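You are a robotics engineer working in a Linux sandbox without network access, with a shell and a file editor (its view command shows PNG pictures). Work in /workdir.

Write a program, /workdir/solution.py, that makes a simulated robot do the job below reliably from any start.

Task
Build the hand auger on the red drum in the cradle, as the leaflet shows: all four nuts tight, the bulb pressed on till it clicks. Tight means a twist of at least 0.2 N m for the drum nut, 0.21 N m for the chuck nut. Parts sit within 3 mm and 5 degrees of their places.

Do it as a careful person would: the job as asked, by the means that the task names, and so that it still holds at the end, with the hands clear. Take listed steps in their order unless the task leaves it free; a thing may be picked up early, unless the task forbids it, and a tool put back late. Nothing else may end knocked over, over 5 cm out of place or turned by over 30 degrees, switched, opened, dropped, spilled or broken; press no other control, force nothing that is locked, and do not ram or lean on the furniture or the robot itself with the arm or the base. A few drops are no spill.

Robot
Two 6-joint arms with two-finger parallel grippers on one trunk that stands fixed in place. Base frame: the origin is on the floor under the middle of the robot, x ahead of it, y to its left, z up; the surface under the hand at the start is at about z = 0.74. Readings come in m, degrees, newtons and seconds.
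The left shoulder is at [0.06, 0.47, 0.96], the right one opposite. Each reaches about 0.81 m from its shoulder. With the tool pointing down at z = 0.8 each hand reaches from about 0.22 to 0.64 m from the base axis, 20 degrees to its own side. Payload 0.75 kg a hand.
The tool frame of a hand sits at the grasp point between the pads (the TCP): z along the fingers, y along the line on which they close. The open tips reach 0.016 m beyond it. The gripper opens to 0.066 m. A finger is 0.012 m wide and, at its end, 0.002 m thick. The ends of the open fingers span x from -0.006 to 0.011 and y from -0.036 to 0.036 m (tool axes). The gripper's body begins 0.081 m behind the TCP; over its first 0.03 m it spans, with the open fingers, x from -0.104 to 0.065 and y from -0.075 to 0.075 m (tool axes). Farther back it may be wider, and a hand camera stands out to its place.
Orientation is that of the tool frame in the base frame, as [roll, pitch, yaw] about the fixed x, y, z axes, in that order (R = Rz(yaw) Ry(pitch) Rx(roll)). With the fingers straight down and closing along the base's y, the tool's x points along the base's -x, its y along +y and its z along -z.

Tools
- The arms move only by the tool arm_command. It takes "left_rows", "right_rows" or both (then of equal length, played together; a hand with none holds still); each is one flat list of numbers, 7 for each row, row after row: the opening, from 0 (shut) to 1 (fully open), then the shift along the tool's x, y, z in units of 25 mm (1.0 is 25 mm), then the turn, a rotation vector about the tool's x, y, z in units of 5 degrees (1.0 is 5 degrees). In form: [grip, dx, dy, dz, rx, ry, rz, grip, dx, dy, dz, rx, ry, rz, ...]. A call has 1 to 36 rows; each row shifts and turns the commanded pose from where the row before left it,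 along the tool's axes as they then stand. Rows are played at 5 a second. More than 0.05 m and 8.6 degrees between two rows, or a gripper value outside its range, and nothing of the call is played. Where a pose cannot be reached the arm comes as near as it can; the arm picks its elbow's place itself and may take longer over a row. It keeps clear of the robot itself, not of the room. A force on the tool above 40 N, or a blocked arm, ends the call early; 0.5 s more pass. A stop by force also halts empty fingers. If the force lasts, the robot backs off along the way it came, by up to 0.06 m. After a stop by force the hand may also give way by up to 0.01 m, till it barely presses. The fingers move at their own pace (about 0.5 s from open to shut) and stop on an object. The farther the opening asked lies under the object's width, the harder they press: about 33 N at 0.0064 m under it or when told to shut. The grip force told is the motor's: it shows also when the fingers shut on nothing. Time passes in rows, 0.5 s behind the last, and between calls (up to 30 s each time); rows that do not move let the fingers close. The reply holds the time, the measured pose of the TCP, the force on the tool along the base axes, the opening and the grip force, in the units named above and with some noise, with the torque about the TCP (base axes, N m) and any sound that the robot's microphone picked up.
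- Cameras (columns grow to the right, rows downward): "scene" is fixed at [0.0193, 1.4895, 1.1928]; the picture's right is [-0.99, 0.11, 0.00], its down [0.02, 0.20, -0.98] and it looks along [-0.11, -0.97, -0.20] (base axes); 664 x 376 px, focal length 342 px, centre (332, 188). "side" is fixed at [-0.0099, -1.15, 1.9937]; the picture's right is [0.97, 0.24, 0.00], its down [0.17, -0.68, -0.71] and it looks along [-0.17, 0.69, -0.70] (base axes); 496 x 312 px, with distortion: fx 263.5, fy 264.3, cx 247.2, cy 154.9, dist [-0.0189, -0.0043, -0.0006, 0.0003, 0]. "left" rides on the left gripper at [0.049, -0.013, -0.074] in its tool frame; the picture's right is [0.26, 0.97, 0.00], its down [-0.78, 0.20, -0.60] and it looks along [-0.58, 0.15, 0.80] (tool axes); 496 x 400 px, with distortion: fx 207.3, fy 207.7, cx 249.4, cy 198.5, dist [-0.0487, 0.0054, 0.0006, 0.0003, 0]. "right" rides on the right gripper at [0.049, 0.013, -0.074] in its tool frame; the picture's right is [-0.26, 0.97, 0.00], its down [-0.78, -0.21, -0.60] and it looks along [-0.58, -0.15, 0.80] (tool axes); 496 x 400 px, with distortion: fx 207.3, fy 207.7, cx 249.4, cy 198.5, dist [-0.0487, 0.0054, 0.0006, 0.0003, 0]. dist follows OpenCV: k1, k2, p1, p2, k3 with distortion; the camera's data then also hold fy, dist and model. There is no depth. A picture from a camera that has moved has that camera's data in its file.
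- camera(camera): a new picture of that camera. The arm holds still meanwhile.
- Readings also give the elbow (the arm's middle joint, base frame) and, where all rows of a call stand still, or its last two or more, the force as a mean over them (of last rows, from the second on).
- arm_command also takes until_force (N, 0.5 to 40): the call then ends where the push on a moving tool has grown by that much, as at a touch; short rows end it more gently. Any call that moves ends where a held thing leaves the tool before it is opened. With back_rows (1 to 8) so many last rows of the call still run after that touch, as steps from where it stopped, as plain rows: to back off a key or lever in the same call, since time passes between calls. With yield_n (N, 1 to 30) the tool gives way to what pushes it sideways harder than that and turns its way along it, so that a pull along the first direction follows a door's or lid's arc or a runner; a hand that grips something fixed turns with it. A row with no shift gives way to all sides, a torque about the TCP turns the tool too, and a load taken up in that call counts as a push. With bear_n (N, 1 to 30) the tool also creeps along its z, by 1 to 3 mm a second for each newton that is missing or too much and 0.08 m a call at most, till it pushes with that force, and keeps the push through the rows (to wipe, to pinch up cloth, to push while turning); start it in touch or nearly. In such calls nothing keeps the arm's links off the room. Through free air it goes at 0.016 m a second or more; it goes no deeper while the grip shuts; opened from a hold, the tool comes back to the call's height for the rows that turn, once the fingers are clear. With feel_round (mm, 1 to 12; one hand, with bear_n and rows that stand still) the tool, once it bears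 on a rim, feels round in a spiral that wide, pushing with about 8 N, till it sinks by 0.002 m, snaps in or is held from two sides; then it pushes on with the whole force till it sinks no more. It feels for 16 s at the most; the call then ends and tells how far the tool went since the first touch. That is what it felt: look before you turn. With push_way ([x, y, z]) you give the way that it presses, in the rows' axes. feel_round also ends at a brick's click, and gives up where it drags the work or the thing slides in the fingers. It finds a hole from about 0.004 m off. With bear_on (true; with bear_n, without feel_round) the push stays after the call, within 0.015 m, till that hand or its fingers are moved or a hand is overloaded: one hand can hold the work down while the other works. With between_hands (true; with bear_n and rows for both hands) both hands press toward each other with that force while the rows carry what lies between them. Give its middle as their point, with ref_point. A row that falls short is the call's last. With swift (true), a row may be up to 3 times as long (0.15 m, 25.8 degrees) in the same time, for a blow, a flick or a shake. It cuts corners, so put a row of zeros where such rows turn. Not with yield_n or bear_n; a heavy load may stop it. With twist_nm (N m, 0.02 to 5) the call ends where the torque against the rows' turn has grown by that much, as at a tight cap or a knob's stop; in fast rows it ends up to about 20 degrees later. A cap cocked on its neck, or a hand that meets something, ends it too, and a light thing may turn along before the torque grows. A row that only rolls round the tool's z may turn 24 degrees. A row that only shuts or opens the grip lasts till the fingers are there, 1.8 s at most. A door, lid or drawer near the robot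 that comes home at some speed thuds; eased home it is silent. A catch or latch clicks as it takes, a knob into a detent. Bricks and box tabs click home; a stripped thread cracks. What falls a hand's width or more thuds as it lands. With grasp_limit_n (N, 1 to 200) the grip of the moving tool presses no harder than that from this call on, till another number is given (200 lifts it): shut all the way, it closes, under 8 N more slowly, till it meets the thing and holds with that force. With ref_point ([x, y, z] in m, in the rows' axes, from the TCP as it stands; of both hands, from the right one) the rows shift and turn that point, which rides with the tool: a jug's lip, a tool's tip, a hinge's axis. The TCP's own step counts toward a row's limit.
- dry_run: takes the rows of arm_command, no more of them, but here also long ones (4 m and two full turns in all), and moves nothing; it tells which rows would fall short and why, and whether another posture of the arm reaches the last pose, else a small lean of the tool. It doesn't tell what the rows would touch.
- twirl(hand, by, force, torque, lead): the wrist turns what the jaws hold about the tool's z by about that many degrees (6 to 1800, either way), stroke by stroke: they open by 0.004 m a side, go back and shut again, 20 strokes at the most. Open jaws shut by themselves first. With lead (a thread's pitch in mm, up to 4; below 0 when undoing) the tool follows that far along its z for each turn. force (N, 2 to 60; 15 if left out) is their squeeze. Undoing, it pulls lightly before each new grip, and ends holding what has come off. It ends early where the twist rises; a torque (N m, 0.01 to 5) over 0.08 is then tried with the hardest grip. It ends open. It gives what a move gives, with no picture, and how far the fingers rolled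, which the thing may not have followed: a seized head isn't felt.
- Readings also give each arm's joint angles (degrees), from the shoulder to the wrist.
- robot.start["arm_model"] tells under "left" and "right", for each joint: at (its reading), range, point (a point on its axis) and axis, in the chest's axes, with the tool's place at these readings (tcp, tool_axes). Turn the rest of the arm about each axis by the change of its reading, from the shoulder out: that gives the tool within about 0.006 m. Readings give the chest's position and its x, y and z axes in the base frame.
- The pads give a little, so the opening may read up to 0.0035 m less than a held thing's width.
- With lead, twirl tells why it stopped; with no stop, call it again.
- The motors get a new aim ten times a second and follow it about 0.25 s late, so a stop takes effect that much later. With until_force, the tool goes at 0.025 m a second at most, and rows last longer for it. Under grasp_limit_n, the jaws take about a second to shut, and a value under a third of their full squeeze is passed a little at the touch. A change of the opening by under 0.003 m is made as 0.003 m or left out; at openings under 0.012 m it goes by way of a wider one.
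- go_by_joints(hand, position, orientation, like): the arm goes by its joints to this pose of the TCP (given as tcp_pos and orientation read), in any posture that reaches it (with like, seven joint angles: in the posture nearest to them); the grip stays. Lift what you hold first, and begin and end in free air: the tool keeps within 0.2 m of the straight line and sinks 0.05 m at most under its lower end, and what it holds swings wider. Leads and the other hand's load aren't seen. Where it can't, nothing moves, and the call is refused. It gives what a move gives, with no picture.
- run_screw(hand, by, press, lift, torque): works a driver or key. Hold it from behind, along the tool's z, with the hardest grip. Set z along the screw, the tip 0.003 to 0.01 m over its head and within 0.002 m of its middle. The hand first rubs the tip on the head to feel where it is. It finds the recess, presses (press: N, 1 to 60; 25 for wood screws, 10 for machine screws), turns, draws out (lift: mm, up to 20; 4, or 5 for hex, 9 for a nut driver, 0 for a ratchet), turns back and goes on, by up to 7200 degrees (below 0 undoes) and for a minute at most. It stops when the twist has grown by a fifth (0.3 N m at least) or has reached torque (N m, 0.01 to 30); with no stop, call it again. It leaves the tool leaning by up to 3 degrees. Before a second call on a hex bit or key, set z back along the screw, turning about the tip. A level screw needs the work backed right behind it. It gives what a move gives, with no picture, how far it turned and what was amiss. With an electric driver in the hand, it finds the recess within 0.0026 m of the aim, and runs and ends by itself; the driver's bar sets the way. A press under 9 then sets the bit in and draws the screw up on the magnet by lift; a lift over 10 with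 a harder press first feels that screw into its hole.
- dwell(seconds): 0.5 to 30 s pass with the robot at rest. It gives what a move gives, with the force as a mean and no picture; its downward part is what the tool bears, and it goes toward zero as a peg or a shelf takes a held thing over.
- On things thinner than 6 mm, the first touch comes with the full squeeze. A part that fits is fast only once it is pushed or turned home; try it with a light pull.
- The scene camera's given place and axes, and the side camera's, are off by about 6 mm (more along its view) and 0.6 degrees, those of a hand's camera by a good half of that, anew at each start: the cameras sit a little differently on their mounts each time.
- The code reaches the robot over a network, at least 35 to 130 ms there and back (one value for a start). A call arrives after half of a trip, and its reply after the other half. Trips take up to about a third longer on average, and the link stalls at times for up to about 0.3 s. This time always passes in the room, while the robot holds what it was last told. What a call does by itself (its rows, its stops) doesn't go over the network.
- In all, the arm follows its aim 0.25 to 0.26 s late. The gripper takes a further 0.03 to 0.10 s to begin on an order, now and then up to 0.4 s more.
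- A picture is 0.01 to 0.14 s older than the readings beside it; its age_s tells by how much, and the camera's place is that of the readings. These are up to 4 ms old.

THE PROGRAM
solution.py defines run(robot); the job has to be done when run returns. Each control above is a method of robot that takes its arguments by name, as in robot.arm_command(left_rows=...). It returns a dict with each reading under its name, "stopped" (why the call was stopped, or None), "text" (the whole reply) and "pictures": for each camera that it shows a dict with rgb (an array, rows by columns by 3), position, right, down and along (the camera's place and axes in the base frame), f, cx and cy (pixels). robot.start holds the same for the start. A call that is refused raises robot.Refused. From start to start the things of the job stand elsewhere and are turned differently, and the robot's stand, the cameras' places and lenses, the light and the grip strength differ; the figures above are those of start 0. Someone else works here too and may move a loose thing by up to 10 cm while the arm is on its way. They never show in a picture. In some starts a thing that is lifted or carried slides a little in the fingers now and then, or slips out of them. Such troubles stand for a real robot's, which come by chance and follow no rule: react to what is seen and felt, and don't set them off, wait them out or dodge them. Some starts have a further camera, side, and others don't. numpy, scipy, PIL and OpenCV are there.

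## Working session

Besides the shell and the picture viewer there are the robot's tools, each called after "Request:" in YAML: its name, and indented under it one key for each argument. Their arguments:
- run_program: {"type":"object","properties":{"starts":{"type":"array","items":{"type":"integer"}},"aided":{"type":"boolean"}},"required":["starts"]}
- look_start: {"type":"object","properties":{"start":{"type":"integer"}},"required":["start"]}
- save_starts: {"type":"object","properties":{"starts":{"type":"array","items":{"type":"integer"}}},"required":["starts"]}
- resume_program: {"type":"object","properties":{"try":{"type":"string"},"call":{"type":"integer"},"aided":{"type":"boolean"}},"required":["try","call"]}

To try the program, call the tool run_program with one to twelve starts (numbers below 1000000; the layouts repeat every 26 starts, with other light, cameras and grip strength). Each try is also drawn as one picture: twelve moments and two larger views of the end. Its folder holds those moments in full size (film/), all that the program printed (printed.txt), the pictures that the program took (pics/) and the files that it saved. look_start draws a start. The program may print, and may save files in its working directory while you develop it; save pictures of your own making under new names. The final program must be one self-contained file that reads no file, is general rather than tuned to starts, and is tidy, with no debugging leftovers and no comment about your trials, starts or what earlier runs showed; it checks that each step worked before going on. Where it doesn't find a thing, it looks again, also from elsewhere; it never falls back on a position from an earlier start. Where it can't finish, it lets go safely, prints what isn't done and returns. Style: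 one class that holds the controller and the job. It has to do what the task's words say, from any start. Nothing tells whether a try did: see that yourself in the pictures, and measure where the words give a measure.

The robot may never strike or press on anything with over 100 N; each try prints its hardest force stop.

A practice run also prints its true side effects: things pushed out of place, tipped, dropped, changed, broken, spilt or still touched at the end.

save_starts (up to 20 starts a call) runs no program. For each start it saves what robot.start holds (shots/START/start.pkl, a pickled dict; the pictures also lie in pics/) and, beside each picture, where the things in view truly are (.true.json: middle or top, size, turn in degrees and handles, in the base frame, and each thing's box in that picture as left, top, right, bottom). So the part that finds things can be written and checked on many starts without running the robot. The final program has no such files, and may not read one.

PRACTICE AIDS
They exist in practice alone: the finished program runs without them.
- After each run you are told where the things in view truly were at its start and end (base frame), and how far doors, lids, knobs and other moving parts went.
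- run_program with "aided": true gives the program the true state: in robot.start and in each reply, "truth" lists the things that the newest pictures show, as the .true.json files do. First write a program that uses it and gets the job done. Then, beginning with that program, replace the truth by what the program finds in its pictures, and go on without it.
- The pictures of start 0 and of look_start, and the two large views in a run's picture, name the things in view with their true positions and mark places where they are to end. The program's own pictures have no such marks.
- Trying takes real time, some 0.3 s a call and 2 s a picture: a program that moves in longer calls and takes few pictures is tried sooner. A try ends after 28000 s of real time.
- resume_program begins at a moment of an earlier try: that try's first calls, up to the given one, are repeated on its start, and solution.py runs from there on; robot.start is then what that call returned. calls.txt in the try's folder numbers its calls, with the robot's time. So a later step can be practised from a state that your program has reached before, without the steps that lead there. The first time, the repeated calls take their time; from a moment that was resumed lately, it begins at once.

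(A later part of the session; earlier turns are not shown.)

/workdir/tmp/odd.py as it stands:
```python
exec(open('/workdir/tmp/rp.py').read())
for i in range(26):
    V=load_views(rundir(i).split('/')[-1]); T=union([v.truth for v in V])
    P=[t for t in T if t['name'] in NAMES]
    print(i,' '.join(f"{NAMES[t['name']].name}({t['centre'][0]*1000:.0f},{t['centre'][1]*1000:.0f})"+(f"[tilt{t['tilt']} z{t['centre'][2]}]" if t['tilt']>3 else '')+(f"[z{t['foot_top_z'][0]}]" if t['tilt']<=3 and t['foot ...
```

```bash
cd /workdir; cat dev/geo.py
```

```text
from itertools import product
from types import SimpleNamespace as Bag

import cv2
import numpy as np
from scipy.ndimage import distance_transform_edt, map_coordinates
from scipy.optimize import least_squares
from scipy.spatial import ConvexHull
from scipy.spatial.transform import Rotation

MM = 0.001
UP = np.array([0.0, 0.0, 1.0])


# ---------------------------------------------------------------- frames

def unit(v):
    return v / np.maximum(np.linalg.norm(v, axis=-1, keepdims=True), 1e-12)


def turn(axis, degrees):
    """Rotation matrix about the x, y or z axis."""
    c, s = np.cos(np.radians(degrees)), np.sin(np.radians(degrees))
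    if axis == 'x':
        return np.array([[1, 0, 0], [0, c, -s], [0, s, c]])
    if axis == 'y':
        return np.array([[c, 0, s], [0, 1, 0], [-s, 0, c]])
    return np.array([[c, -s, 0], [s, c, 0], [0, 0, 1]])


def spin(vector):
    """Rotation matrix of a rotation vector in degrees."""
    return cv2.Rodrigues(np.radians(np.asarray(vector, float)))[0]


def spin_of(rotation):
    return np.degrees(Rotation.from_matrix(rotation).as_rotvec())


def pose(position=(0, 0, 0), rotation=np.eye(3)):
    matrix = np.zeros(rotation.shape[:-2] + (4, 4))
    matrix[..., :3, :3], matrix[..., :3, 3], matrix[..., 3, 3] = rotation, position, 1
    return matrix


def inverse(matrix):
    return pose(-matrix[:3, :3].T @ matrix[:3, 3], matrix[:3, :3].T)


def carry(matrix, points):
    return np.asarray(points) @ matrix[:3, :3].T + matrix[:3, 3]


def nudged(matrix, change):
    """A pose shifted (m) and turned (degrees) about its own origin, along the outer axes."""
    return pose(matrix[:3, 3] + change[:3], spin(change[3:6]) @ matrix[:3, :3])


def wrap(degrees, period=360):
    return (degrees + period / 2) % period - period / 2


def heading(v):
    return np.degrees(np.arctan2(v[1], v[0]))


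def polar(radius, degrees, z=0.0):
    return np.array([radius * np.cos(np.radians(degrees)), radius * np.sin(np.radians(degrees)), z])


# ---------------------------------------------------------------- solids

def lathe(outline, at=(0, 0, 0)):
    """A solid of revolution about z from a closed (radius, height) outline in mm."""
    return Bag(outline=np.array(outline, float) * MM, at=np.array(at, float) * MM)


def hull(corners):
    """A convex solid from its corners in mm."""
    points = np.array(corners, float) * MM
    convex = ConvexHull(points)
    edges = []
    for face, (simplex, neighbours) in enumerate(zip(convex.simplices, convex.neighbors)):
        for k, other in enumerate(neighbours):
            if other > face and convex.equations[face, :3] @ convex.equations[other, :3] < 0.995:
                edges.append((*points[np.delete(simplex, k)], convex.equations[face, :3], convex.equations[other, :3]))
    return Bag(outline=None, planes=np.unique(convex.equations.round(7), axis=0), edges=np.array(edges), points=points)


def wire(*lines):
    """Bare straight edges between corners in mm, which hide nothing."""
    return Bag(outline=None, planes=None, lines=np.array(lines, float) * MM)


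def placed(shape, place):
    """The solids of an upright shape, moved to a place."""
    return [hull(carry(place, solid.points) / MM) if solid.outline is None else Bag(outline=solid.outline, at=carry(place, solid.at))
            for solid in shape]


def cast(shape, origin, rays):
    """Distance along each unit ray to the first surface of a shape (a list of solids)."""
    nearest = np.full(len(rays), np.inf)
    with np.errstate(all='ignore'):
        for solid in shape:
            if solid.outline is None and solid.planes is None:
                continue
            if solid.outline is None:
                slope = rays @ solid.planes[:, :3].T
                t = -(solid.planes[:, :3] @ origin + solid.planes[:, 3]) / slope
                enter, leave = np.where(slope < 0, t, 0).max(1), np.where(slope >= 0, t, np.inf).min(1)
                nearest = np.minimum(nearest, np.where((enter < leave) & (enter > 0), enter, np.inf))
                continue
            o = origin - solid.at
            a, b, c = (rays[:, :2] ** 2).sum(1), rays[:, :2] @ o[:2], o[:2] @ o[:2]
            for (r0, z0), (r1, z1) in zip(solid.outline, np.roll(solid.outline, -1, 0)):
                if z0 == z1:
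                    t = (z0 - o[2]) / rays[:, 2]
                    square = a * t * t + 2 * b * t + c
                    hits = [(t, (square - r0 * r0) * (square - r1 * r1) <= 0)]
                elif r0 or r1:
                    k = (r1 - r0) / (z1 - z0)
                    u, v = k * rays[:, 2], r0 + k * (o[2] - z0)
                    root = np.sqrt((b - u * v) ** 2 - (a - u * u) * (c - v * v))
                    both = [(u * v - b + s * root) / (a - u * u) for s in (-1, 1)]
                    hits = [(t, (o[2] + t * rays[:, 2] - z0) * (o[2] + t * rays[:, 2] - z1) <= 0) for t in both]
                else:
                    continue
                for t, valid in hits:
                    nearest = np.where(valid & (t > 0) & (t < nearest), t, nearest)
    return nearest


def edge_points(shape, eye, spacing):
    """Points and tangents on the creases and limbs of a shape as it is seen from the eye; a soft crease has a short tangent."""
    points, tangents = [], []

    def line(a, b):
        count = int(np.linalg.norm(np.cross(b - a, unit(a - eye))) / spacing + 0.5)
        if count:
            points.append(a + np.outer((np.arange(count) + 0.5) / count, b - a))
            tangents.append(np.tile(unit(b - a), (count, 1)))

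    for solid in shape:
        if solid.outline is None and solid.planes is None:
            for a, b in solid.lines:
                line(a, b)
            continue
        if solid.outline is None:
            for a, b, one, two in solid.edges:
                facing = one @ (eye - a), two @ (eye - a)
                if max(facing) > 0 and (min(facing) < 0 or one @ two < 0.6):
                    line(a, b)
            continue
        o = eye - solid.at
        sides = unit(np.roll(solid.outline, -1, 0) - solid.outline)
        for (r0, z0), (r1, z1), bend in zip(solid.outline, np.roll(solid.outline, -1, 0), (sides * np.roll(sides, 1, 0)).sum(1)):
            if r0:
                angles = np.linspace(0, 2 * np.pi, max(10, int(2 * np.pi * r0 / spacing)), endpoint=False)
                ring = np.c_[np.cos(angles), np.sin(angles), 0 * angles]
                points.append(solid.at + r0 * ring + z0 * UP)
                tangents.append(np.cross(UP, ring) * (1 if bend < 0.85 else 0.1))
            if z1 > z0 and (r0 or r1):
                cosine = (r0 + (r1 - r0) / (z1 - z0) * (o[2] - z0)) / max(np.hypot(o[0], o[1]), 1e-9)
                for side in (-1, 1) if abs(cosine) < 1 else ():
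                    angle = heading(o) + side * np.degrees(np.arccos(cosine))
                    line(solid.at + polar(r0, angle, z0), solid.at + polar(r1, angle, z1))
    return np.vstack(points), np.vstack(tangents)


# ---------------------------------------------------------------- pictures

def make_view(picture):
    """A picture with its lens and its camera's pose as read."""
    rotation = Rotation.from_matrix(np.array([picture['right'], picture['down'], picture['along']]).T).as_matrix()
    return Bag(rgb=np.asarray(picture['rgb']).astype(np.float32), pose=pose(picture['position'], rotation),
               focal=np.array([picture['f'], picture.get('fy', picture['f'])]),
               centre=np.array([picture['cx'], picture['cy']]), dist=np.array(picture.get('dist', np.zeros(5)), float))


def distort(view, xy):
    k1, k2, p1, p2, k3 = view.dist
    x, y = xy[..., 0], xy[..., 1]
    r = np.minimum(x * x + y * y, 4)
    scale = 1 + r * (k1 + r * (k2 + r * k3))
    return np.stack([x * scale + 2 * p1 * x * y + p2 * (r + 2 * x * x), y * scale + 2 * p2 * x * y + p1 * (r + 2 * y * y)], -1)


def project(view, points):
    """Pixels of points that are given in the camera's frame."""
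    return distort(view, points[..., :2] / np.maximum(points[..., 2:], 1e-4)) * view.focal + view.centre - 0.5


def rays_of(view, pixels):
    wanted = (np.asarray(pixels, float) + 0.5 - view.centre) / view.focal
    xy = wanted
    for _ in range(6):
        xy = xy + wanted - distort(view, xy)
    return unit(np.concatenate([xy, np.ones_like(xy[..., :1])], -1))


def sample(image, pixels):
    flat = np.asarray(pixels, np.float32).reshape(len(pixels), -1, 2)
    values = cv2.remap(image, flat, None, cv2.INTER_LINEAR, borderMode=cv2.BORDER_REPLICATE)
    return values.reshape(pixels.shape[:-1] + image.shape[2:])


def depth_of(things, rays):
    """Distance to the nearest of some (shape, pose in the camera's frame) along each ray."""
    depth = np.full(len(rays), np.inf)
    for shape, place in things:
        depth = np.minimum(depth, cast(shape, inverse(place)[:3, 3], rays @ place[:3, :3]))
    return depth


def contour(view, shape, place, screens=(), step=2.5):
    """The visible edges of a shape at a pose in the camera's frame; screens may hide some of them."""
    eye = inverse(place)[:3, 3]
    local, tangents = edge_points(shape, eye, step * np.linalg.norm(eye) / view.focal[0])
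    points = carry(place, local)
    pixels = project(view, points)
    along = project(view, carry(place, local + 1e-4 * tangents)) - pixels
    normals = unit(along[:, ::-1] * [1, -1])
    reach = np.linalg.norm(points, axis=1)
    keep = (points[:, 2] > 0.01) & (pixels > 4).all(1) & (pixels < np.array(view.rgb.shape[1::-1]) - 5).all(1)
    local, pixels, normals, reach = local[keep], pixels[keep], normals[keep], reach[keep]
    sharp = np.linalg.norm(tangents[keep], axis=1) > 0.5
    offsets = np.array([-0.1, 0.1, -1.5, 1.5])
    rays = rays_of(view, pixels + offsets[:, None, None] * normals).reshape(-1, 3)
    own = depth_of([(shape, place)], rays).reshape(4, -1) - reach
    other = depth_of(screens, rays).reshape(4, -1) - reach
    slack = 0.004 * reach + 0.3 * MM
    keep = (own[:2].max(0) > -slack) & (other.min(0) > -3 * MM)
    side = np.isinf(own[1]).astype(int) - np.isinf(own[0])
    inner = (side == 0) & np.isfinite(own).any(0)
    keep &= ~inner | np.isfinite(own).all(0) & sharp
    normals = normals * np.where(side < 0, -1, 1)[:, None]
    return Bag(local=local[keep], pixels=pixels[keep], normals=normals[keep], outer=~inner[keep])


def edge_strength(view, pixels, normals, reach):
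    """Colour slope across each edge point, every half pixel within reach of it."""
    steps = np.arange(-reach - 1, reach + 1.01, 0.5)
    line = pixels[:, None] + steps[:, None] * normals[:, None]
    aside = normals[:, None, ::-1] * [1, -1]
    colours = sum(sample(view.rgb, line + k * aside) for k in (-0.9, 0, 0.9)) / 3
    slope = (colours[:, 4:] + colours[:, 3:-1] - colours[:, 1:-3] - colours[:, :-4]) / 3
    return steps[2:-2], np.linalg.norm(slope, axis=2)


def match_edges(view, edges, reach):
    """For each edge point the offset to the picture's likeliest edge, and how much to trust it."""
    steps, strength = edge_strength(view, edges.pixels, edges.normals, np.ceil(reach) + 1)
    left, middle, right = strength[:, :-2], strength[:, 1:-1], strength[:, 2:]
    score = ((middle >= left) & (middle > right)) * middle / (middle + 25) * np.exp(-(steps[1:-1] / reach) ** 2)
    rows, best = np.arange(len(score)), score.argmax(1)
    a, b, c = left[rows, best], middle[rows, best], right[rows, best]
    offset = steps[1:-1][best] + 0.25 * (a - c) / np.minimum(a - 2 * b + c, -1e-6)
    trust = (score[rows, best] > 0) * np.clip((b - 4) / 12, 0, 1)
    return np.where(trust > 0, offset, 0), trust


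def fit(layout, spread, reaches=(5, 3, 2, 1.5, 1.5), start=None):
    """Fits parameters so that modelled edges meet those in the pictures.

    layout(x) lists (view, shape, pose in the camera's frame, screens); spread is each parameter's prior deviation from zero.
    """
    spread = np.array(spread, float)
    x = np.zeros(len(spread)) if start is None else np.array(start, float)
    result = Bag(x=x, score=0.0, scores=[0.0] * len(layout(x)), covariance=np.diag(spread ** 2))
    for reach in reaches:
        items = layout(x)
        varied = [layout(x + 0.01 * spread * e) for e in np.eye(len(x))]
        slopes, offsets, weights, scores = [], [], [], []
        for k, (view, shape, place, screens) in enumerate(items):
            edges = contour(view, shape, place, screens)
            if len(edges.local) < 3:
                scores.append(0.0)
                continue
            offset, trust = match_edges(view, edges, reach)
            moved = np.array([project(view, carry(other[k][2], edges.local)) for other in varied])
            slopes.append(((moved - edges.pixels) * edges.normals).sum(2).T / 0.01)
            offsets.append(offset)
            weights.append(trust * np.where(edges.outer, 1.0, 0.4))
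            scores.append(np.average(trust * (abs(offset) < 1), weights=np.where(edges.outer, 1.0, 0.2)))
        if not slopes:
            return result
        slope, offset, weight = np.vstack(slopes), np.concatenate(offsets), np.concatenate(weights)
        step = np.zeros(len(x))
        for scale in np.array([1, 0.6, 0.4, 0.3, 0.3]) * reach:
            w = weight / (1 + ((offset - slope @ step) / scale) ** 2) ** 2
            normal = slope.T @ (slope * w[:, None]) + np.eye(len(x))
            step = np.linalg.solve(normal, slope.T @ (w * offset) - x / spread)
        x = x + step * spread
        result = Bag(x=x, score=float(np.mean(scores)), scores=scores, covariance=np.linalg.inv(normal) * np.outer(spread, spread))
    return result


def best_shift(view, edges, reach):
    """The shift in the picture, within reach, that lays the edge points best on edges."""
    smooth = cv2.GaussianBlur(view.rgb, (0, 0), 1.0)
    dx, dy = (cv2.copyMakeBorder(cv2.Sobel(smooth, -1, k, 1 - k, scale=1 / 8), *[reach + 1] * 4, cv2.BORDER_CONSTANT) for k in (1, 0))
    total = np.zeros((2 * reach + 1,) * 2)
    for (u, v), (nx, ny), outer in zip(edges.pixels.round().astype(int) + 1, edges.normals, edges.outer):
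        window = slice(v, v + 2 * reach + 1), slice(u, u + 2 * reach + 1)
        across = np.linalg.norm(dx[window] * nx + dy[window] * ny, axis=2)
        along = np.linalg.norm(dx[window] * ny - dy[window] * nx, axis=2)
        total += (1.0 if outer else 0.4) * np.maximum(across - along, 0) / (across + 8)
    v, u = np.unravel_index(total.argmax(), total.shape)
    return np.array([u, v]) - reach, total.max() / max(np.where(edges.outer, 1.0, 0.4).sum(), 1)
```

```bash
cd /workdir; cat dev/scan.py; cat dev/harness.py
```

```text
# ---------------------------------------------------------------- what lies on the table

HIDDEN, BARE, WOOD, RED, BRASS, DARK, LIGHT = range(7)
COLOURS = {name: np.array(weights, np.float32) for names, weights in [
    (('drum', 'cover'), (0, 0, 0, 1, 0, 0, 0)), (('coil', 'grip', 'nut'), (0, 0, 0, 0, 0, 1, 0.45)),
    (('collet',), (0, 0, 0.6, 0.3, 1, 0.25, 0)), (('ring', 'chuck'), (0, 0, 0, 0, 0, 0.2, 1)),
    (('bulb',), (0, 0, 0, 0, 0, 0.6, 1))] for name in names}
BOARD = 0.749
SPOTS = np.stack(np.meshgrid(GRID[0], GRID[1], [np.float32(0)], indexing='ij'), -1)[:, :, 0]


def label(view):
    """Sorts the pixels by their colour against the table's, which is the commonest greenish one on the table's plane."""
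    logs = np.log(cv2.GaussianBlur(view.rgb, (0, 0), 0.8) + 6)
    tones = np.dstack([logs.mean(2), logs[..., 0] - logs[..., 1], logs[..., 2] - logs[..., 1]])
    rows, columns = np.mgrid[2:len(logs):4, 2:logs.shape[1]:4]
    rays = rays_of(view, np.c_[columns.ravel(), rows.ravel()])
    hidden = (np.isfinite(depth_of(view.screens, rays)) | (rays[:, 1] > 0.5)).reshape(rows.shape)
    hidden = cv2.dilate(hidden.astype(np.uint8), np.ones((5, 5)))
    rays = rays @ view.pose[:3, :3].T
    feet = view.pose[:3, 3] + rays * (TABLE - view.pose[2, 3]) / np.minimum(rays[:, 2:], -1e-6)
    some = tones[rows, columns][(hidden == 0) & (abs(feet[:, :2] - [0.47, 0]) < [0.22, 0.36]).all(1).reshape(rows.shape)]
    some = some[(abs(some[:, 1:] + 0.08) < 0.17).all(1)]
    table = np.array([5, -0.08, -0.08])
    if len(some) > 20:
        table = np.median(some[np.argsort(some[:, 1:].sum(1) - 0.05 * some[:, 0])[:len(some) // 3]], 0)
    for radius in (0.03, 0.03, 0.03):
        near = some[np.linalg.norm(some[:, 1:] - table[1:], axis=1) < radius]
        table = np.median(near, 0) if len(near) > 20 else table
    light, red, blue = np.moveaxis(tones - table, 2, 0)
    rough = np.hypot(cv2.Sobel(light, -1, 1, 0), cv2.Sobel(light, -1, 0, 1)) / 8
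    tint = np.hypot(*(cv2.GaussianBlur(cast, (0, 0), 1) for cast in (red, blue)))
    view.labels = np.select(
        [cv2.resize(hidden, logs.shape[1::-1], interpolation=cv2.INTER_NEAREST) > 0, red > 0.55, blue < -0.22 - 0.5 * red,
         (red > 0.17) & (blue < -0.09), light < -0.72, (red + blue > 0.05) & (red - blue < 0.12) | (tint < 0.1) & (rough > 0.08)],
        [HIDDEN, RED, BRASS, WOOD, DARK, LIGHT], BARE).astype(np.uint8)


def votes(views, height):
    """How many of the views see each spot of a level with each label."""
    counts = np.zeros(SPOTS.shape[:2] + (7,), np.float32)
    for view in views:
        points = carry(inverse(view.pose).astype(np.float32), SPOTS + np.float32([0, 0, height]))
        pixels = np.where(points[..., 2:] > 0.4 * np.linalg.norm(points, axis=2, keepdims=True), project(view, points), -9)
        counts += np.eye(7, dtype=np.float32)[cv2.remap(view.labels, pixels.astype(np.float32), None, cv2.INTER_NEAREST)]
    counts[..., HIDDEN] = 0
    return counts


def silhouette(view, kind, place):
    """The window of a picture that holds a part, and the part's pixels in it; None if it is out of view."""
    seen = inverse(view.pose) @ place
    points = carry(seen, post_points(kind.posts))
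    corners = project(view, points[points[:, 2] > 0.4 * np.linalg.norm(points, axis=1)])
    if len(corners):
        low, high = np.maximum(corners.min(0) - 8, 0).astype(int), np.minimum(corners.max(0) + 8, view.labels.shape[::-1]).astype(int)
        stride = 1 + (high - low).max() // 70
        if (high - low).min() > 8:
            window = slice(low[1], high[1], stride), slice(low[0], high[0], stride)
            rows, columns = np.mgrid[window]
            hits = np.isfinite(depth_of([(kind.shape, seen)], rays_of(view, np.c_[columns.ravel(), rows.ravel()])))
            return Bag(window=window, inside=hits.reshape(rows.shape).astype(np.uint8), stride=stride)
    return None


def grown(shown, pixels):
    size = 2 * int(np.ceil(pixels / shown.stride)) + 1
    return cv2.dilate(shown.inside, cv2.getStructuringElement(cv2.MORPH_ELLIPSE, (size, size))) > 0


def likeness(view, kind, place):
    """How much more a part's outline has its colours than a band around it, and the share of it that is in sight."""
    shown = silhouette(view, kind, place)
    if shown is None:
        return 0.0, 0.0
    labels = view.labels[shown.window]
    inside, band = labels[(shown.inside > 0) & (labels != HIDDEN)], labels[grown(shown, 5) & ~grown(shown, 2) & (labels != HIDDEN)]
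    if len(inside) < 12 or len(band) < 6:
        return 0.0, 0.0
    edge = np.r_[shown.inside[[0, -1]].ravel(), shown.inside[:, [0, -1]].ravel()].mean()
    share = len(inside) / shown.inside.sum() * max(1 - 4 * edge, 0)
    return COLOURS[kind.name][inside].mean() - COLOURS[kind.name][band].mean(), share


def blank(view, kind, place):
    """Hides the pixels that a part accounts for."""
    shown = silhouette(view, kind, place)
    if shown:
        box = tuple(slice(part.start, part.stop) for part in shown.window)
        labels = view.labels[box]
        covered = cv2.resize(grown(shown, 2.5).astype(np.uint8), labels.shape[::-1], interpolation=cv2.INTER_NEAREST) > 0
        labels[covered & ((COLOURS[kind.name][labels] > 0.4) | (labels == LIGHT))] = HIDDEN


def rests(kind, toppled):
    """The poses in which a part stands, or else may lie, on a level at the origin."""
    if not toppled:
        return [pose(rotation=turn('z', yaw)) for yaw in np.arange(0, kind.period or 1, 10)]
    top = kind.posts[:, 4].max()
    if kind is GRIP:
        ways = [turn('z', yaw) @ turn('x', roll) for yaw in range(0, 360, 10) for roll in (90, -90, 180)]
    else:
        ways = [turn('z', yaw) @ turn('y', 76 if kind is BULB else 90) for yaw in range(0, 360, 30)] + [turn('x', 180)]
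    return [pose(-(way @ UP * top / 2) * [1, 1, 0] - UP * (post_points(kind.posts) @ way[2]).min(), way) for way in ways]


def within(shape, points):
    """Which points lie in a shape."""
    inside = np.zeros(len(points), bool)
    for solid in shape:
        if solid.outline is None:
            inside |= (points @ solid.planes[:, :3].T + solid.planes[:, 3] < 0).all(1)
            continue
        radii, heights = np.linalg.norm((points - solid.at)[:, :2], axis=1), points[:, 2] - solid.at[2]
        crossed = [((z0 > heights) != (z1 > heights)) & (radii < r0 + (heights - z0) * (r1 - r0) / (z1 - z0))
                   for (r0, z0), (r1, z1) in zip(solid.outline, np.roll(solid.outline, -1, 0)) if z0 != z1]
        inside |= np.sum(crossed, 0) % 2 > 0
    return inside


def candidates(views, kind, toppled, allowed):
    """The places where a part's cross-sections best fit the spots that have its colours, the best first."""
    levels, scores, foot = {}, [], RIM if kind is DRUM else TABLE
    poses, points = rests(kind, toppled), post_points(kind.posts)
    reach = int(np.linalg.norm(points[:, :2], axis=1).max() / GRID_STEP) + (12 if toppled else 5)
    cells = np.mgrid[-reach:reach + 1, -reach:reach + 1, :1][..., 0].reshape(3, -1).T * GRID_STEP
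    for rest in poses:
        top = min(carry(rest, points)[:, 2].max(), 0.046)
        scores.append(0)
        for height in (-0.0175, -0.003) if kind is DRUM else (0.003, 0.003 * (top // 0.006), 0.003 * (top // 0.0035)):
            if height not in levels:
                counts = votes(views, foot + height)
                levels[height] = (counts @ np.sqrt(COLOURS[kind.name]) / (counts.sum(2) + 0.3)) ** 2
            inside = within(kind.shape, carry(inverse(rest), cells + UP * height)).reshape(2 * reach + 1, -1)
            if inside.any():
                band = (distance_transform_edt(~inside) < 3.2) & ~inside
                scores[-1] += cv2.filter2D(levels[height], -1, inside / inside.sum() - band / band.sum()) * allowed
    best, way = np.max(scores, 0), np.argmax(scores, 0)
    peaks = np.argwhere((best == cv2.dilate(best, np.ones((7, 7)))) & (best > max(0.3 * best.max(), 0.06)))
    peaks = sorted(map(tuple, peaks), key=lambda peak: -best[peak])
    return [pose(SPOTS[peak] + UP * foot) @ poses[way[peak]] for peak in peaks]


def refine(kind, place, views, reach):
    """Fits a resting thing's place, which may be off by some reach, to the edges in some views."""
    anchor, spread = UP * kind.posts[0, 3:].mean(), np.array([4, 4, 3]) * MM
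    normal, offset = np.diag(1 / spread ** 2), np.zeros(3)
    for view in views:
        seen = inverse(view.pose) @ place
        edges, middle = contour(view, kind.shape, seen, view.screens), carry(seen, anchor)
        if len(edges.local) > 10:
            scale = view.focal[0] / np.linalg.norm(middle)
            ray = view.pose[:3, :3] @ rays_of(view, project(view, middle) + best_shift(view, edges, max(4, int(reach * scale)))[0])
            across = (np.eye(3) - np.outer(ray, ray)) * scale ** 2
            normal += across
            offset += across @ (view.pose[:3, 3] - carry(place, anchor))

    def moved(x):
        return nudged(place @ pose(anchor), x) @ pose(-anchor)

    lean = 0.3 if upright(place) else 3
    found = fit(lambda x: [(view, kind.shape, inverse(view.pose) @ moved(x), view.screens) for view in views],
                [*spread, lean, lean, 0.001 if abs(place[2, 2]) > 0.95 and not kind.period else 4 + 2 * lean],
                (4, 3, 2, 1.5, 1.5), np.r_[np.linalg.solve(normal, offset), 0, 0, 0])
    found.place = moved(found.x)
    return found


def best_views(kind, place, views):
    """Up to four of some views that show a part at a place, the fullest and nearest first."""
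    shares = np.array([likeness(view, kind, place)[1] for view in views])
    near = [np.linalg.norm(view.pose[:3, 3] - place[:3, 3]) for view in views]
    return [views[k] for k in np.argsort(near - shares)[:4] if shares[k] > 0.5 * shares.max()]


def weigh(kind, place, views):
    """Fits a guess at a part's place to the views that show it best, and rates the outcome by colours and edges."""
    views = best_views(kind, place, views)
    if not views:
        return Bag(rating=0.0, place=place)
    if kind.period:
        middle = pose(carry(place, kind.posts[:, :3].mean(0) * [1, 1, 0]))
        guesses = [middle @ pose(rotation=turn('z', yaw)) @ inverse(middle) @ place
                   for yaw in (range(-60, 60, 6) if kind is COVER else range(-18, 19, 6))]
        place = max(guesses, key=lambda guess: sum(
            best_shift(view, contour(view, kind.shape, inverse(view.pose) @ guess, view.screens, 4), 20)[1] for view in views[:2]))
    found = refine(kind, place, views, 0.03 if kind.bulk > 0.03 else 0.007)
    colours, shares = np.array([likeness(view, kind, found.place) for view in views]).T
    found.colour = colours @ shares / (shares.sum() + 0.02)
    found.rating = (found.colour + found.score) / 2 - 0.05 * (not upright(place)) - 0.1 * (place[2, 2] < -0.5)
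    return found


def table_top(counts):
    """The spots within the table's outline, and those on a board."""
    seen = counts.sum(2) + 0.3
    bare = cv2.morphologyEx((counts[..., BARE] / seen > 0.6).astype(np.uint8), cv2.MORPH_OPEN, np.ones((5, 5)))
    count, pieces, stats, _ = cv2.connectedComponentsWithStats(bare)
    near = np.bincount(pieces[(abs(SPOTS[..., :2] - [0.47, 0]) < [0.2, 0.3]).all(2)], minlength=count)
    bare &= near[pieces] > 0
    wood = (counts[..., WOOD] / seen > 0.6).astype(np.uint8)
    boards = cv2.findContours(cv2.morphologyEx(wood, cv2.MORPH_OPEN, np.ones((7, 7))), cv2.RETR_EXTERNAL, cv2.CHAIN_APPROX_SIMPLE)[0]
    table = cv2.fillConvexPoly(np.zeros_like(bare), cv2.convexHull(cv2.findNonZero(bare)), 1) if bare.any() else bare
    return table > 0, (cv2.fillPoly(np.zeros_like(bare), [cv2.convexHull(board) for board in boards], 1) > 0) & (table > 0)


def clutter_of(views, allowed, boards):
    """A grid of distances from the boards and from whatever else the views cannot see past; that is taken to taper upward."""
    solid, tops = allowed.copy(), np.zeros(allowed.shape, np.float32)
    for height in TABLE + np.arange(0.008, 0.1, 0.008):
        counts = votes(views, height)
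        solid &= counts[..., RED:].sum(2) > 5 * counts[..., BARE:RED].sum(2) + 1
        tops[solid] = height + 0.006 if height < TABLE + 0.09 else 1.05
    solid = cv2.morphologyEx((tops > 0).astype(np.uint8), cv2.MORPH_OPEN, np.ones((2, 2))) > 0
    tops = np.maximum(np.minimum(tops, TABLE + 0.035 + 1.3 * GRID_STEP * distance_transform_edt(solid)) * solid, BOARD * boards)
    space = bare_space()
    for top in np.r_[BOARD, TABLE + np.arange(0.014, 0.06, 0.008), TABLE + np.arange(0.07, 0.3, 0.025)]:
        if (tops >= top - 0.004).any():
            aside = (distance_transform_edt(tops < top - 0.004) - 0.5) * GRID_STEP
            np.minimum(space, np.maximum(aside[..., None], GRID[2] - top).astype(np.float32), out=space)
    return space
import os; os.environ["OMP_NUM_THREADS"]=os.environ["OPENBLAS_NUM_THREADS"]="1"

import pickle, time, sys, os, json, glob, traceback
np.set_printoptions(precision=2, suppress=True, linewidth=170)
KINDS = {k.name: k for k in (DRUM, COIL, COVER, RING, GRIP, COLLET, NUT, CHUCK, BULB)}
NAMES = {'auger drum': DRUM, 'cable coil': COIL, 'drum cover': COVER, 'thrust ring': RING, 'pistol grip': GRIP, 'cable collet': COLLET,
         'drum nut': NUT, 'chuck nut': CHUCK, 'auger bulb': BULB}
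def notes(j): return [l for l in j.reply['text'].split('\n') if l and not l.startswith(('left_', 'right_', 'chest', 'clock', 'left joints', 'right joints', 'taken', 'stopped', 'stops so'))]
class Spy:
    def __init__(s, robot, calls=0):
        s.robot = robot; s.start = robot.start; s.Refused = robot.Refused; s.calls = calls; s.log = []; s.truth = robot.start.get('truth'); s.tag = ''
    def __getattr__(s, name):
        def call(**kw):
            r = getattr(s.robot, name)(**kw); s.calls += 1
            if r.get('truth') is not None and name == 'camera': s.truth = r['truth']
            s.log.append(dict(n=s.calls, name=name, kw=kw, tag=s.tag, r={k: v for k, v in r.items() if k not in ('pictures',)}))
            if r.get('stopped'): print(f'  [{s.calls}] stopped:', r['stopped'][:100], flush=True)
            elif name != 'camera' and 'short' in r.get('text', ''): print(f'  [{s.calls}] short:', [l[:150] for l in r['text'].split('\n') if 'short' in l], flush=True)
            for l in r.get('text', '').split('\n'):
                if 'sound' in l or 'heard' in l: print(f'  [{s.calls}]', l[:150], flush=True)
            return r
        return call
def mm(v): return (np.asarray(v) * 1000).round(1)
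def r2(v): return np.round(v, 2)
def union(truths):
    out = []
    for T in truths:
        for t in T or []:
            if not any(o['name'] == t['name'] and np.allclose(o['centre'], t['centre'], atol=.004) for o in out): out.append(t)
    return out
def mid(k, p): return carry(p, UP * k.posts[:, 4].max() / 2)
def place_of(t):
    k = NAMES[t['name']]; c = np.array(t['centre']); p = np.r_[c[:2], t['foot_top_z'][0]]; yaw = t['yaw']
    if k is DRUM: return pose([c[0] - .012, c[1], RIM])
    if k is COVER: yaw += 90; p -= polar(.012, yaw)
    if k is GRIP: p -= polar(.0475, yaw)
    if t['tilt'] > 60: R = max((turn('z', yaw) @ turn('x', s * t['tilt']) for s in (1, -1)), key=lambda R: R[:2, 2] @ ((-1, -1) if k is COLLET else (1, 1))); return pose(c - R[:, 2] * t['size'][2] / 2, R)
    return pose(p, turn('z', yaw))
class Dev(Job):
    count = 0
    def __init__(s, robot):
        s.t0 = time.time(); s.c0 = time.process_time(); super().__init__(Spy(robot))
    def look(s, arm):
        v = super().look(arm); v.n = s.robot.calls; v.tag = s.robot.tag; v.truth = s.robot.truth
        w = Bag(**vars(v)); w.rgb = v.rgb.astype(np.uint8); w.arm = arm.name; w.screens = None; w.tool = s.tool(arm); w.mount = arm.mount; w.offsets = arm.offsets
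        w.things = [(t.kind.name, t.place.copy()) for t in s.things]; w.held = arm.held and (arm.held.kind.name, arm.held.grasp.copy())
        with open('views.pkl', 'ab') as f: pickle.dump(w, f)
        return v
    def say(s, *a): print(f'[{s.robot.calls} {s.reply["clock"]:.0f}s {time.time() - s.t0:.0f} {time.process_time() - s.c0:.0f}]', *a, flush=True)
    def dump(s): pickle.dump(s.robot.log, open('log.pkl', 'wb'))
    def mark(s, name):
        d = {k: v for k, v in vars(s).items() if k not in ('robot', 'reply', 'clutter')}; d['clutter'] = np.clip(s.clutter * 2000, -100, 127).round().astype(np.int8)
        import zlib; open(f'state_{name}.pkl', 'wb').write(zlib.compress(pickle.dumps((s.robot.calls, d)), 1)); s.say('MARK', name); s.dump()
    @classmethod
    def resume(c, robot, path):
        import zlib; s = c.__new__(c); calls, d = pickle.loads(zlib.decompress(open(path, 'rb').read())); vars(s).update(d); s.clutter = s.clutter.astype(np.float32) / 2000
        s.robot = Spy(robot, calls); s.t0 = time.time(); s.c0 = time.process_time(); s.sense(robot.start); s.drum.kind = DRUM
        for t, st in zip(s.parts, STEPS):
            t.kind, t.step = st.kind, st
            if hasattr(t, 'hold'): t.hold = min(t.kind.holds, key=lambda w: abs(w.tools - t.hold.tools).sum())
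        return s
    def thing(s, kind, k=0): return [t for t in s.parts if t.kind is kind][k]
    def near(s, kind, at, T=None):
        c = [t for t in T or s.robot.truth or [] if NAMES.get(t['name']) is kind]
        return min(c, key=lambda t: np.linalg.norm(np.array(t['centre']) - at)) if c else None
    def tru(s, kind, at):
        t = s.near(kind, at); return t and (t['centre'], t['yaw'], t['tilt'])
    def err(s, thing, T=None):
        if thing.place is None: return 'NONE'
        t = s.near(thing.kind, thing.place[:3, 3], T); up = round(np.degrees(np.arccos(np.clip(thing.place[2, 2], -1, 1))))
        return (f'up{up} ' if up > 3 else '') + (f'e{mm(mid(thing.kind, thing.place) - mid(thing.kind, place_of(t))).round()}' + (f' tilt{t["tilt"]}' if t['tilt'] > 3 else '') if t else '')
    def persist(s, action, *things):
        name = f'{s.count:02d}{action.__name__}'; s.robot.tag = name; s.say('=====', name, *[t.kind.name for t in things])
        def noisy(*a):
            try: return action(*a)
            except (Trouble, s.robot.Refused) as e: s.say('TROUBLE', e, [f.name for f in traceback.extract_tb(e.__traceback__)][1:]); raise
        r = super().persist(noisy, *things); s.count += 1; s.mark(name[:2]); return r
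    def steps(s): return super().steps()[s.count:getattr(s, 'upto', None)]
    def recover(s):
        e = sys.exc_info()[1]; s.say('recover', e or '', [a.held and a.held.kind.name for a in s.arms]); return super().recover()
    def find_drum(s, views):
        super().find_drum(views); s.say('drum', s.err(s.drum, union([v.truth for v in views])), s.drum.place is not None and (mm(s.drum.place[:3, 3]), r2(heading(s.drum.place[:3, 0]))), len(s.sightings))
    def locate(s, views):
        r = super().locate(views); T = union([v.truth for v in views][::-1])
        s.say('locate', len(views), ' | '.join(f'{t.kind.name} {t.rating:.2f} {s.err(t, T)}' for t in s.parts if t.seat is None)); return r
    def find(s, thing):
        p = thing.place; super().find(thing); s.say('find', thing.kind.name, 'moved', p is not None and mm((thing.place - p)[:3, 3]).round(), r2(thing.rating), s.err(thing))
    def plan(s, thing, goal, *a):
        r = super().plan(thing, goal, *a); W = thing.place @ r.grasp
        s.say('plan', thing.kind.name, mm(thing.place[:3, 3]).round(), r.arm.name, 'cost', r2(r.cost), 'hold', [w is r.way for w in thing.kind.holds].index(True), 'tilt', round(np.degrees(np.arctan2(W[2, 0], W[2, 2])) % 360 - 180), 'az', round(wrap(heading(W[:3, 1]) - 90)), 'direct' if r.target is goal else ('via', mm(r.target.place[:3, 3]), r2(r.target.place[:3, 2]))); return r
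    def confirm(s, thing, views, reach, least):
        p = thing.place[:3, 3]; f = refine(thing.kind, thing.place, views, reach); r = super().confirm(thing, views, reach, least); s.say('  confirm', r, mm(f.place[:3, 3] - p), r2(f.scores), s.err(thing)); return r
    def gauge_grasp(s, arm):
        r = super().gauge_grasp(arm); f = arm.held.fit; W = s.tool(arm) @ arm.held.grasp
        s.say('  grasp', mm(r), r2(f.score), 'open', arm.opening, s.reply[arm.name + '_grip_force'], 'lean', np.degrees(W[:2, 2]).round(1), s.err(Bag(kind=arm.held.kind, place=W)), *(('yaw', round(heading(W[:3, 0])), (s.tru(arm.held.kind, W[:3, 3]) or [0, 0])[1]) if arm.held.kind.period else ())); return r
    def inspect(s, arm, witness=None, part=None):
        f = super().inspect(arm, witness, part); x = f.x
        s.say('  inspect', mm(x[:3]), x[3:6].round(1), 'cable', mm(x[6:8]), *(('part', mm(x[8:11]), x[11:14].round(1)) if arm.held else ()), *(('wit', mm(x[14:17])) if witness else ()), r2(f.scores), *(('seat', mm(part.seat[2, 3]), *([r2(heading(part.seat[:3, 0]))] if part.kind is GRIP else []), s.tru(part.kind, part.place[:3, 3])) if part else ())); return f
    def settle(s, arm, tool, point=PAD, *a, **k):
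        r = super().settle(arm, tool, point, *a, **k); s.last_settle = mm(s.miss(arm, tool, point)[:3]); return r
    def lower(s, arm, goal, point, *a):
        r = super().lower(arm, goal, point, *a); s.say('  lower', s.last_settle if hasattr(s, 'last_settle') else '', '->', mm(s.miss(arm, goal, point)[:3]), 'foot z', mm((s.tool(arm) @ arm.held.grasp)[2, 3] - s.drum.place[2, 3]), 'F', s.reply[arm.name + '_force']); return r
    def bring(s, arm, goal):
        r = super().bring(arm, goal); s.say('  bring az', round(heading(s.tool(arm)[:3, 1]) - 90), 'q', arm.q.round(), 'turned', round(heading(r[:3, 0]))); return r
    def wrench(s, arm, thing, path, push, rows, idle):
        r = super().wrench(arm, thing, path, push, rows, idle); s.say('  wrench', r2(r), 'idle', r2(idle[[0, -1]]), s.last_open); return r
    def twist(s, arm):
        s.last_open = arm.opening; return super().twist(arm)
    last_open = 0
    def bear(s, arm, tool, point, forces, give):
        r = super().bear(arm, tool, point, forces, give); s.say('  bear', r, mm(s.miss(arm, tool, point)[:3])); return r
    def plan_swing(s, thing):
        r = super().plan_swing(thing); s.say('  plan swing', r[0].name, 'from', r2(heading(thing.seat[:3, 0])), 'by', r2(r[2])); return r
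    def plan_roll(s, thing):
        r = super().plan_roll(thing); s.say('  plan roll', r[0].name, r2(r[1:])); return r
    def plan_pinch(s, *a):
        r = super().plan_pinch(*a); s.say('  plan pinch', r2(r[0]), *((r[1].name, r[2], r[3][[0, -1]].round()) if len(r) > 1 else ())); return r
def run(robot):
    out = sys.stdout; sys.stdout = open('out.txt', 'w', buffering=1)
    j = begin(robot)
    try: main(j)
    except Exception: traceback.print_exc(file=sys.stdout); print('CRASH', file=out)
    finally: j.dump(); j.say('end', 'MB', __import__('resource').getrusage(0).ru_maxrss // 1024); sys.stdout = out; print('steps done', j.count)
```

```bash
cd /workdir; cat tmp/f.sh; sh tmp/f.sh 049_start41 12 13 200 | head -70
```

```text
#!/bin/sh
# f.sh RUN FROM TO
sed -n "/===== $2/,/MARK ${3:-$2}/p" /workdir/runs/$1/out.txt | sed -E 's/^\[([0-9]+) ([0-9]+)s [0-9]+ [0-9]+\]/\1 \2s/; s/ +/ /g; s/\[ /[/g; s/cable \[[^]]*\] //; s/np.float64//g' | grep -v "^ *File\|^ *~\|^ *\^" | cut -c1-${4:-200}
832 1807s ===== 12slide_on grip
857 1836s locate 12 grip 0.46 up90 e[-39. -90. -0.] | collet 0.67 e[3. 2. 1.] | chuck 0.66 e[2. 0. -1.] | bulb 0.84 e[1. 1. 2.]
883 1883s locate 24 grip 0.47 up90 e[-35. -87. -1.] | collet 0.75 e[1. 2. 2.] | chuck 0.72 e[2. 1. -2.] | bulb 0.82 e[2. 2. 2.]
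909 1941s locate 36 grip 0.47 up90 e[-37. -86. 0.] | collet 0.78 e[1. 2. 2.] | chuck 0.71 e[2. 0. -0.] | bulb 0.82 e[1. 1. 2.]
939 2017s locate 12 grip 0.37 NONE | collet 0.71 e[2. 2. 2.] | chuck 0.65 e[2. 0. -1.] | bulb 0.83 e[2. 2. 1.]
965 2064s locate 24 grip 0.45 up91 e[-37. -86. -0.] | collet 0.77 e[1. 2. 2.] | chuck 0.72 e[2. 0. -1.] | bulb 0.82 e[2. 2. 2.]
991 2122s locate 36 grip 0.45 up91 e[-37. -86. -0.] | collet 0.78 e[1. 2. 2.] | chuck 0.72 e[2. 0. 0.] | bulb 0.86 e[2. 1. -0.]
1021 2200s locate 12 grip 0.43 up90 e[-42. -93. -1.] | collet 0.70 e[2. 2. 2.] | chuck 0.65 e[2. 0. -0.] | bulb 0.86 e[2. 2. 2.]
1047 2247s locate 24 grip 0.46 up91 e[-37. -86. -0.] | collet 0.75 e[1. 1. 3.] | chuck 0.73 e[2. 0. -1.] | bulb 0.84 e[2. 2. 2.]
1073 2304s locate 36 grip 0.46 up91 e[-37. -86. -0.] | collet 0.79 e[1. 1. 2.] | chuck 0.71 e[2. 0. -0.] | bulb 0.84 e[1. 2. 2.]
1077 2340s TROUBLE the grip is not to be seen ['slide_on', 'present', 'fetch', 'find', 'find']
1077 2340s recover [None, None]
1105 2383s locate 12 grip 0.37 NONE | collet 0.68 e[2. 2. 1.] | chuck 0.67 e[2. 0. -0.] | bulb 0.82 e[2. 1. 2.]
1131 2430s locate 24 grip 0.47 up91 e[-36. -86. 0.] | collet 0.80 e[2. 2. 2.] | chuck 0.72 e[2. 0. -1.] | bulb 0.82 e[2. 1. 3.]
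1157 2489s locate 36 grip 0.48 up91 e[-38. -85. -1.] | collet 0.80 e[2. 2. 2.] | chuck 0.74 e[2. 0. -0.] | bulb 0.82 e[2. 1. 3.]
1187 2567s locate 12 grip 0.48 up90 e[-36. -85. -2.] | collet 0.73 e[2. 2. 2.] | chuck 0.66 e[2. 0. -0.] | bulb 0.79 e[3. 1. 0.]
1213 2614s locate 24 grip 0.47 up91 e[-37. -86. -0.] | collet 0.79 e[2. 2. 2.] | chuck 0.71 e[2. 1. -1.] | bulb 0.80 e[2. 1. 3.]
1239 2672s locate 36 grip 0.47 up91 e[-37. -86. -0.] | collet 0.78 e[2. 2. 2.] | chuck 0.70 e[2. 0. -0.] | bulb 0.85 e[2. 1. 0.]
1269 2750s locate 12 grip 0.36 NONE | collet 0.68 e[2. 2. 2.] | chuck 0.64 e[2. 0. -0.] | bulb 0.84 e[2. 2. 1.]
1295 2797s locate 24 grip 0.48 up90 e[-36. -86. 0.] | collet 0.79 e[2. 2. 2.] | chuck 0.72 e[2. 1. -1.] | bulb 0.87 e[2. 2. 3.]
1321 2855s locate 36 grip 0.48 up90 e[-36. -86. 0.] | collet 0.78 e[2. 2. 1.] | chuck 0.70 e[2. 0. -0.] | bulb 0.84 e[1. 1. 3.]
1325 2892s TROUBLE the grip is not to be seen ['slide_on', 'present', 'fetch', 'find', 'find']
1325 2892s recover [None, None]
1353 2934s locate 12 grip 0.45 up90 e[-40. -90. -1.] | collet 0.70 e[2. 2. 1.] | chuck 0.64 e[2. 1. -0.] | bulb 0.83 e[2. 2. 2.]
1379 2982s locate 24 grip 0.47 up91 e[-36. -86. -0.] | collet 0.78 e[1. 2. 2.] | chuck 0.72 e[2. 1. -1.] | bulb 0.84 e[2. 2. 2.]
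1405 3040s locate 36 grip 0.47 up91 e[-36. -86. -0.] | collet 0.78 e[1. 2. 2.] | chuck 0.71 e[2. 0. 0.] | bulb 0.84 e[1. 1. 3.]
1435 3116s locate 12 grip 0.36 NONE | collet 0.71 e[2. 2. 1.] | chuck 0.65 e[2. 0. -0.] | bulb 0.78 e[2. 1. -0.]
1461 3161s locate 24 grip 0.46 up90 e[-37. -86. -0.] | collet 0.78 e[1. 2. 3.] | chuck 0.74 e[2. 0. -0.] | bulb 0.83 e[2. 2. 2.]
1487 3217s locate 36 grip 0.46 up90 e[-37. -86. -0.] | collet 0.78 e[1. 1. 2.] | chuck 0.71 e[2. 0. -1.] | bulb 0.82 e[2. 1. 1.]
1517 3293s locate 12 grip 0.37 NONE | collet 0.71 e[2. 2. 2.] | chuck 0.65 e[2. 0. -0.] | bulb 0.77 e[1. 1. 2.]
1543 3339s locate 24 grip 0.45 up91 e[-37. -86. -0.] | collet 0.80 e[1. 2. 2.] | chuck 0.72 e[2. 1. -1.] | bulb 0.80 e[2. 2. 3.]
1569 3395s locate 36 grip 0.45 up91 e[-37. -86. -0.] | collet 0.79 e[1. 2. 2.] | chuck 0.71 e[2. 0. 0.] | bulb 0.78 e[1. 1. 2.]
1573 3431s TROUBLE the grip is not to be seen ['slide_on', 'present', 'fetch', 'find', 'find']
Stopped: the grip is not to be seen. Not done: put the pistol grip on; point the pistol grip as in the leaflet; put the collet on; put the chuck nut on; tighten the chuck nut; put the bulb on; press t
1573 3431s recover [None, None]
1576 3443s end MB 518
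```

```bash
cd /workdir; sh tmp/f.sh 049_start38 07 08 220 | head -40; python tmp/odd.py 2>/dev/null | cut -c1-220 | head -30
```

```text
266 650s ===== 07start_nut nut
271 663s find nut moved [1. 10. 13.] 0.57 up88 e[1. 8. 3.] tilt77
271 663s plan nut [471. -10. 755.] right cost 5.49 hold 0 tilt -8 az -103 ('via', array([280. , 40. , 752.5]), array([0.77, -0.64, 0. ]))
273 674s confirm True [2. 0.8 4. ] [0.63] up92 e[3. 9. 6.] tilt77
275 676s confirm True [0.1 -0. -0.5] [0.64 0.65] up94 e[3. 9. 6.] tilt77
279 681s grasp 12.2 0.56 open 0.0238 24.9 lean [-16.6 -53.6] up102 e[2. 9. -0.] tilt77
281 684s grasp 0.6 0.59 open 0.0238 25.0 lean [-17. -54.5] up95 e[2. 9. -0.] tilt84
281 684s bring az -108 q [46. 60. 38. 3. 78. 153.] turned 0
286 693s lower [0.3 -0.6 -0.4] -> [-0.8 -0.4 -1.5] foot z -50.4 F [-1.9, -0.7, 5.6]
293 708s find nut moved [1. 3. -3.] 0.57 up94 e[2. 10. 3.] tilt86
293 708s TROUBLE there is no way to grip the nut ['start_nut', 'present', 'fetch', 'plan', 'plan']
293 708s recover [None, None]
300 725s find nut moved [-0. -0. -0.] 0.55 up94 e[2. 10. 3.] tilt86
300 725s TROUBLE there is no way to grip the nut ['start_nut', 'present', 'fetch', 'plan', 'plan']
300 725s recover [None, None]
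307 742s find nut moved [-0. 0. -0.] 0.57 up93 e[2. 10. 3.] tilt86
307 742s TROUBLE there is no way to grip the nut ['start_nut', 'present', 'fetch', 'plan', 'plan']
Stopped: there is no way to grip the nut. Not done: run drum nut 3 down; tighten drum nut 1; tighten drum nut 2; tighten drum nut 3; put the thrust ring on; put the pistol grip on; point the pistol grip as in the leaflet
307 742s recover [None, None]
310 750s end MB 493
0 coil(625,358) cover(421,311) ring(614,204) grip(591,-93) collet(393,27) nut(321,-46) nut(661,-163) nut(530,-211) chuck(319,-193) bulb(412,-236) drum(538,100)
1 coil(616,353) cover(421,361) ring(462,-199) grip(592,-63) collet(543,-157) nut(648,72) nut(391,-172) nut(336,-197) chuck(406,197) bulb(396,95) drum(538,150)
2 coil(640,359) cover(421,311) ring(393,120) grip(537,-121) collet(356,19) nut(405,4) nut(402,59) nut(457,-246) chuck(545,-257) bulb(362,-251) drum(537,100)
3 coil(584,179) cover(349,228) ring(615,-79) grip(594,-179) collet(341,-49) nut(337,66) nut(353,-201)[tilt4 z0.757] nut(468,-320) chuck(484,-237) bulb(485,-150) drum(488,0)
4 coil(582,264) cover(404,321) grip(603,-148) collet(360,114) nut(396,63) nut(333,-176)[tilt15 z0.749] nut(313,-113) chuck(306,-43) bulb(501,-148) drum(538,100) ring(604,96)
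5 coil(529,358) cover(330,414) ring(499,17) grip(571,177) collet(297,1) nut(312,96) nut(286,-140) chuck(499,-168) bulb(384,22)[z0.749] drum(437,150) nut(278,218)
6 coil(581,463) cover(371,411) ring(620,252) grip(553,-77) collet(288,107) nut(303,190) nut(363,156) chuck(393,-144) drum(488,200) nut(633,175) bulb(480,53)
7 coil(584,302) cover(369,315) ring(627,87) grip(565,-82) collet(361,58) nut(308,137) nut(656,-111) nut(465,-65) chuck(312,-55)[z0.749] bulb(345,5) drum(487,100)
8 coil(567,314) cover(339,320) ring(322,149) grip(636,67) collet(438,-256)[tilt90 z0.748] nut(305,-239) nut(421,-199)[z0.749] nut(347,88) chuck(560,-65) bulb(642,-48) drum(488,100)
9 coil(573,381) cover(363,387) ring(503,257) grip(551,-72) collet(312,201) nut(307,138) nut(299,-44)[z0.749] nut(458,40) chuck(325,63) bulb(276,85) coil(496,421) drum(488,150)
10 coil(579,143) cover(363,145) ring(594,-119) grip(565,-301) collet(299,-381)[tilt90 z0.748] nut(279,-113) nut(465,-340) nut(317,-42) chuck(472,-281) bulb(356,-451) drum(488,-100)
11 coil(557,374) cover(359,418) ring(616,114) grip(552,-105) nut(377,153) nut(285,-121) nut(459,-41) chuck(299,184) bulb(503,50) drum(487,200) collet(603,210)
12 coil(570,310) cover(381,344) ring(468,-25) grip(619,134) collet(462,-123) nut(346,125) nut(293,-230) nut(468,-25)[tilt77 z0.752] chuck(311,-77)[z0.749] bulb(285,129) drum(488,100)
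13 coil(579,308) cover(357,276) ring(303,36) grip(623,-241) collet(369,23) nut(464,-152)[z0.749] nut(498,-315) nut(602,-102) chuck(291,-266) bulb(307,-178) drum(488,50)
14 coil(631,380) cover(444,430) ring(613,98) grip(635,-46) collet(535,-158) nut(303,-22) nut(394,55)[z0.749] nut(449,-159) chuck(391,185) bulb(662,242) drum(538,200)
15 coil(575,281) cover(356,376) ring(534,-85) grip(699,-129) collet(562,-208) nut(374,76) nut(325,105) chuck(366,164) bulb(613,62) drum(487,100) nut(528,-21)
16 coil(611,325) cover(404,257) ring(343,63) grip(544,-124) collet(328,-145) nut(419,-148)[z0.749] nut(385,-295) nut(583,-243) chuck(420,34) bulb(384,130) drum(537,50)
17 coil(606,293) cover(403,356) ring(354,179) grip(635,-116) collet(521,-69) nut(354,21) nut(523,-147) nut(379,98) chuck(661,121) bulb(365,-250) drum(538,100)
18 coil(563,362) cover(373,396) ring(339,218) grip(613,206) collet(567,-27) nut(278,60) nut(353,-194) chuck(519,12) bulb(270,-88) drum(487,150) nut(448,0)
19 coil(564,251) cover(372,220) ring(523,105) grip(511,-195) nut(601,-134) nut(369,-9) nut(267,-290) chuck(617,-257) bulb(318,-359) drum(487,0) collet(431,-260)[z0.749]
20 coil(542,186) cover(338,220) ring(578,-315) grip(513,-165) collet(702,-265) nut(425,-172) nut(391,-332) chuck(283,-344) bulb(322,-73) drum(488,0) nut(352,64)
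21 coil(578,294) cover(359,271) ring(553,154) grip(616,-114) collet(493,-239) nut(503,-133) nut(379,39) nut(366,-26) chuck(334,-303) bulb(310,-117) drum(538,50)
22 coil(615,335) cover(398,361) ring(512,-19) grip(621,-141) collet(393,195) nut(362,66) nut(424,-197) nut(362,-199) chuck(550,-131) bulb(323,-82) drum(538,150)
23 coil(563,284) cover(373,236) ring(607,-166) grip(540,-282) collet(364,51) nut(536,-112) nut(464,-173) nut(406,-286) chuck(350,108) bulb(325,6) drum(488,50)
24 coil(554,212) cover(343,231) ring(350,61) grip(482,-181) collet(461,-323) nut(359,-227)[z0.749] nut(616,-74) nut(345,-342) chuck(286,-40) bulb(365,-69) drum(488,0)
25 coil(674,179) cover(484,197) ring(405,1) grip(723,-228) collet(478,-65) nut(617,-267) nut(458,56) chuck(549,-240)[tilt90 z0.756] bulb(433,-355) drum(588,0) nut(477,-20)
```

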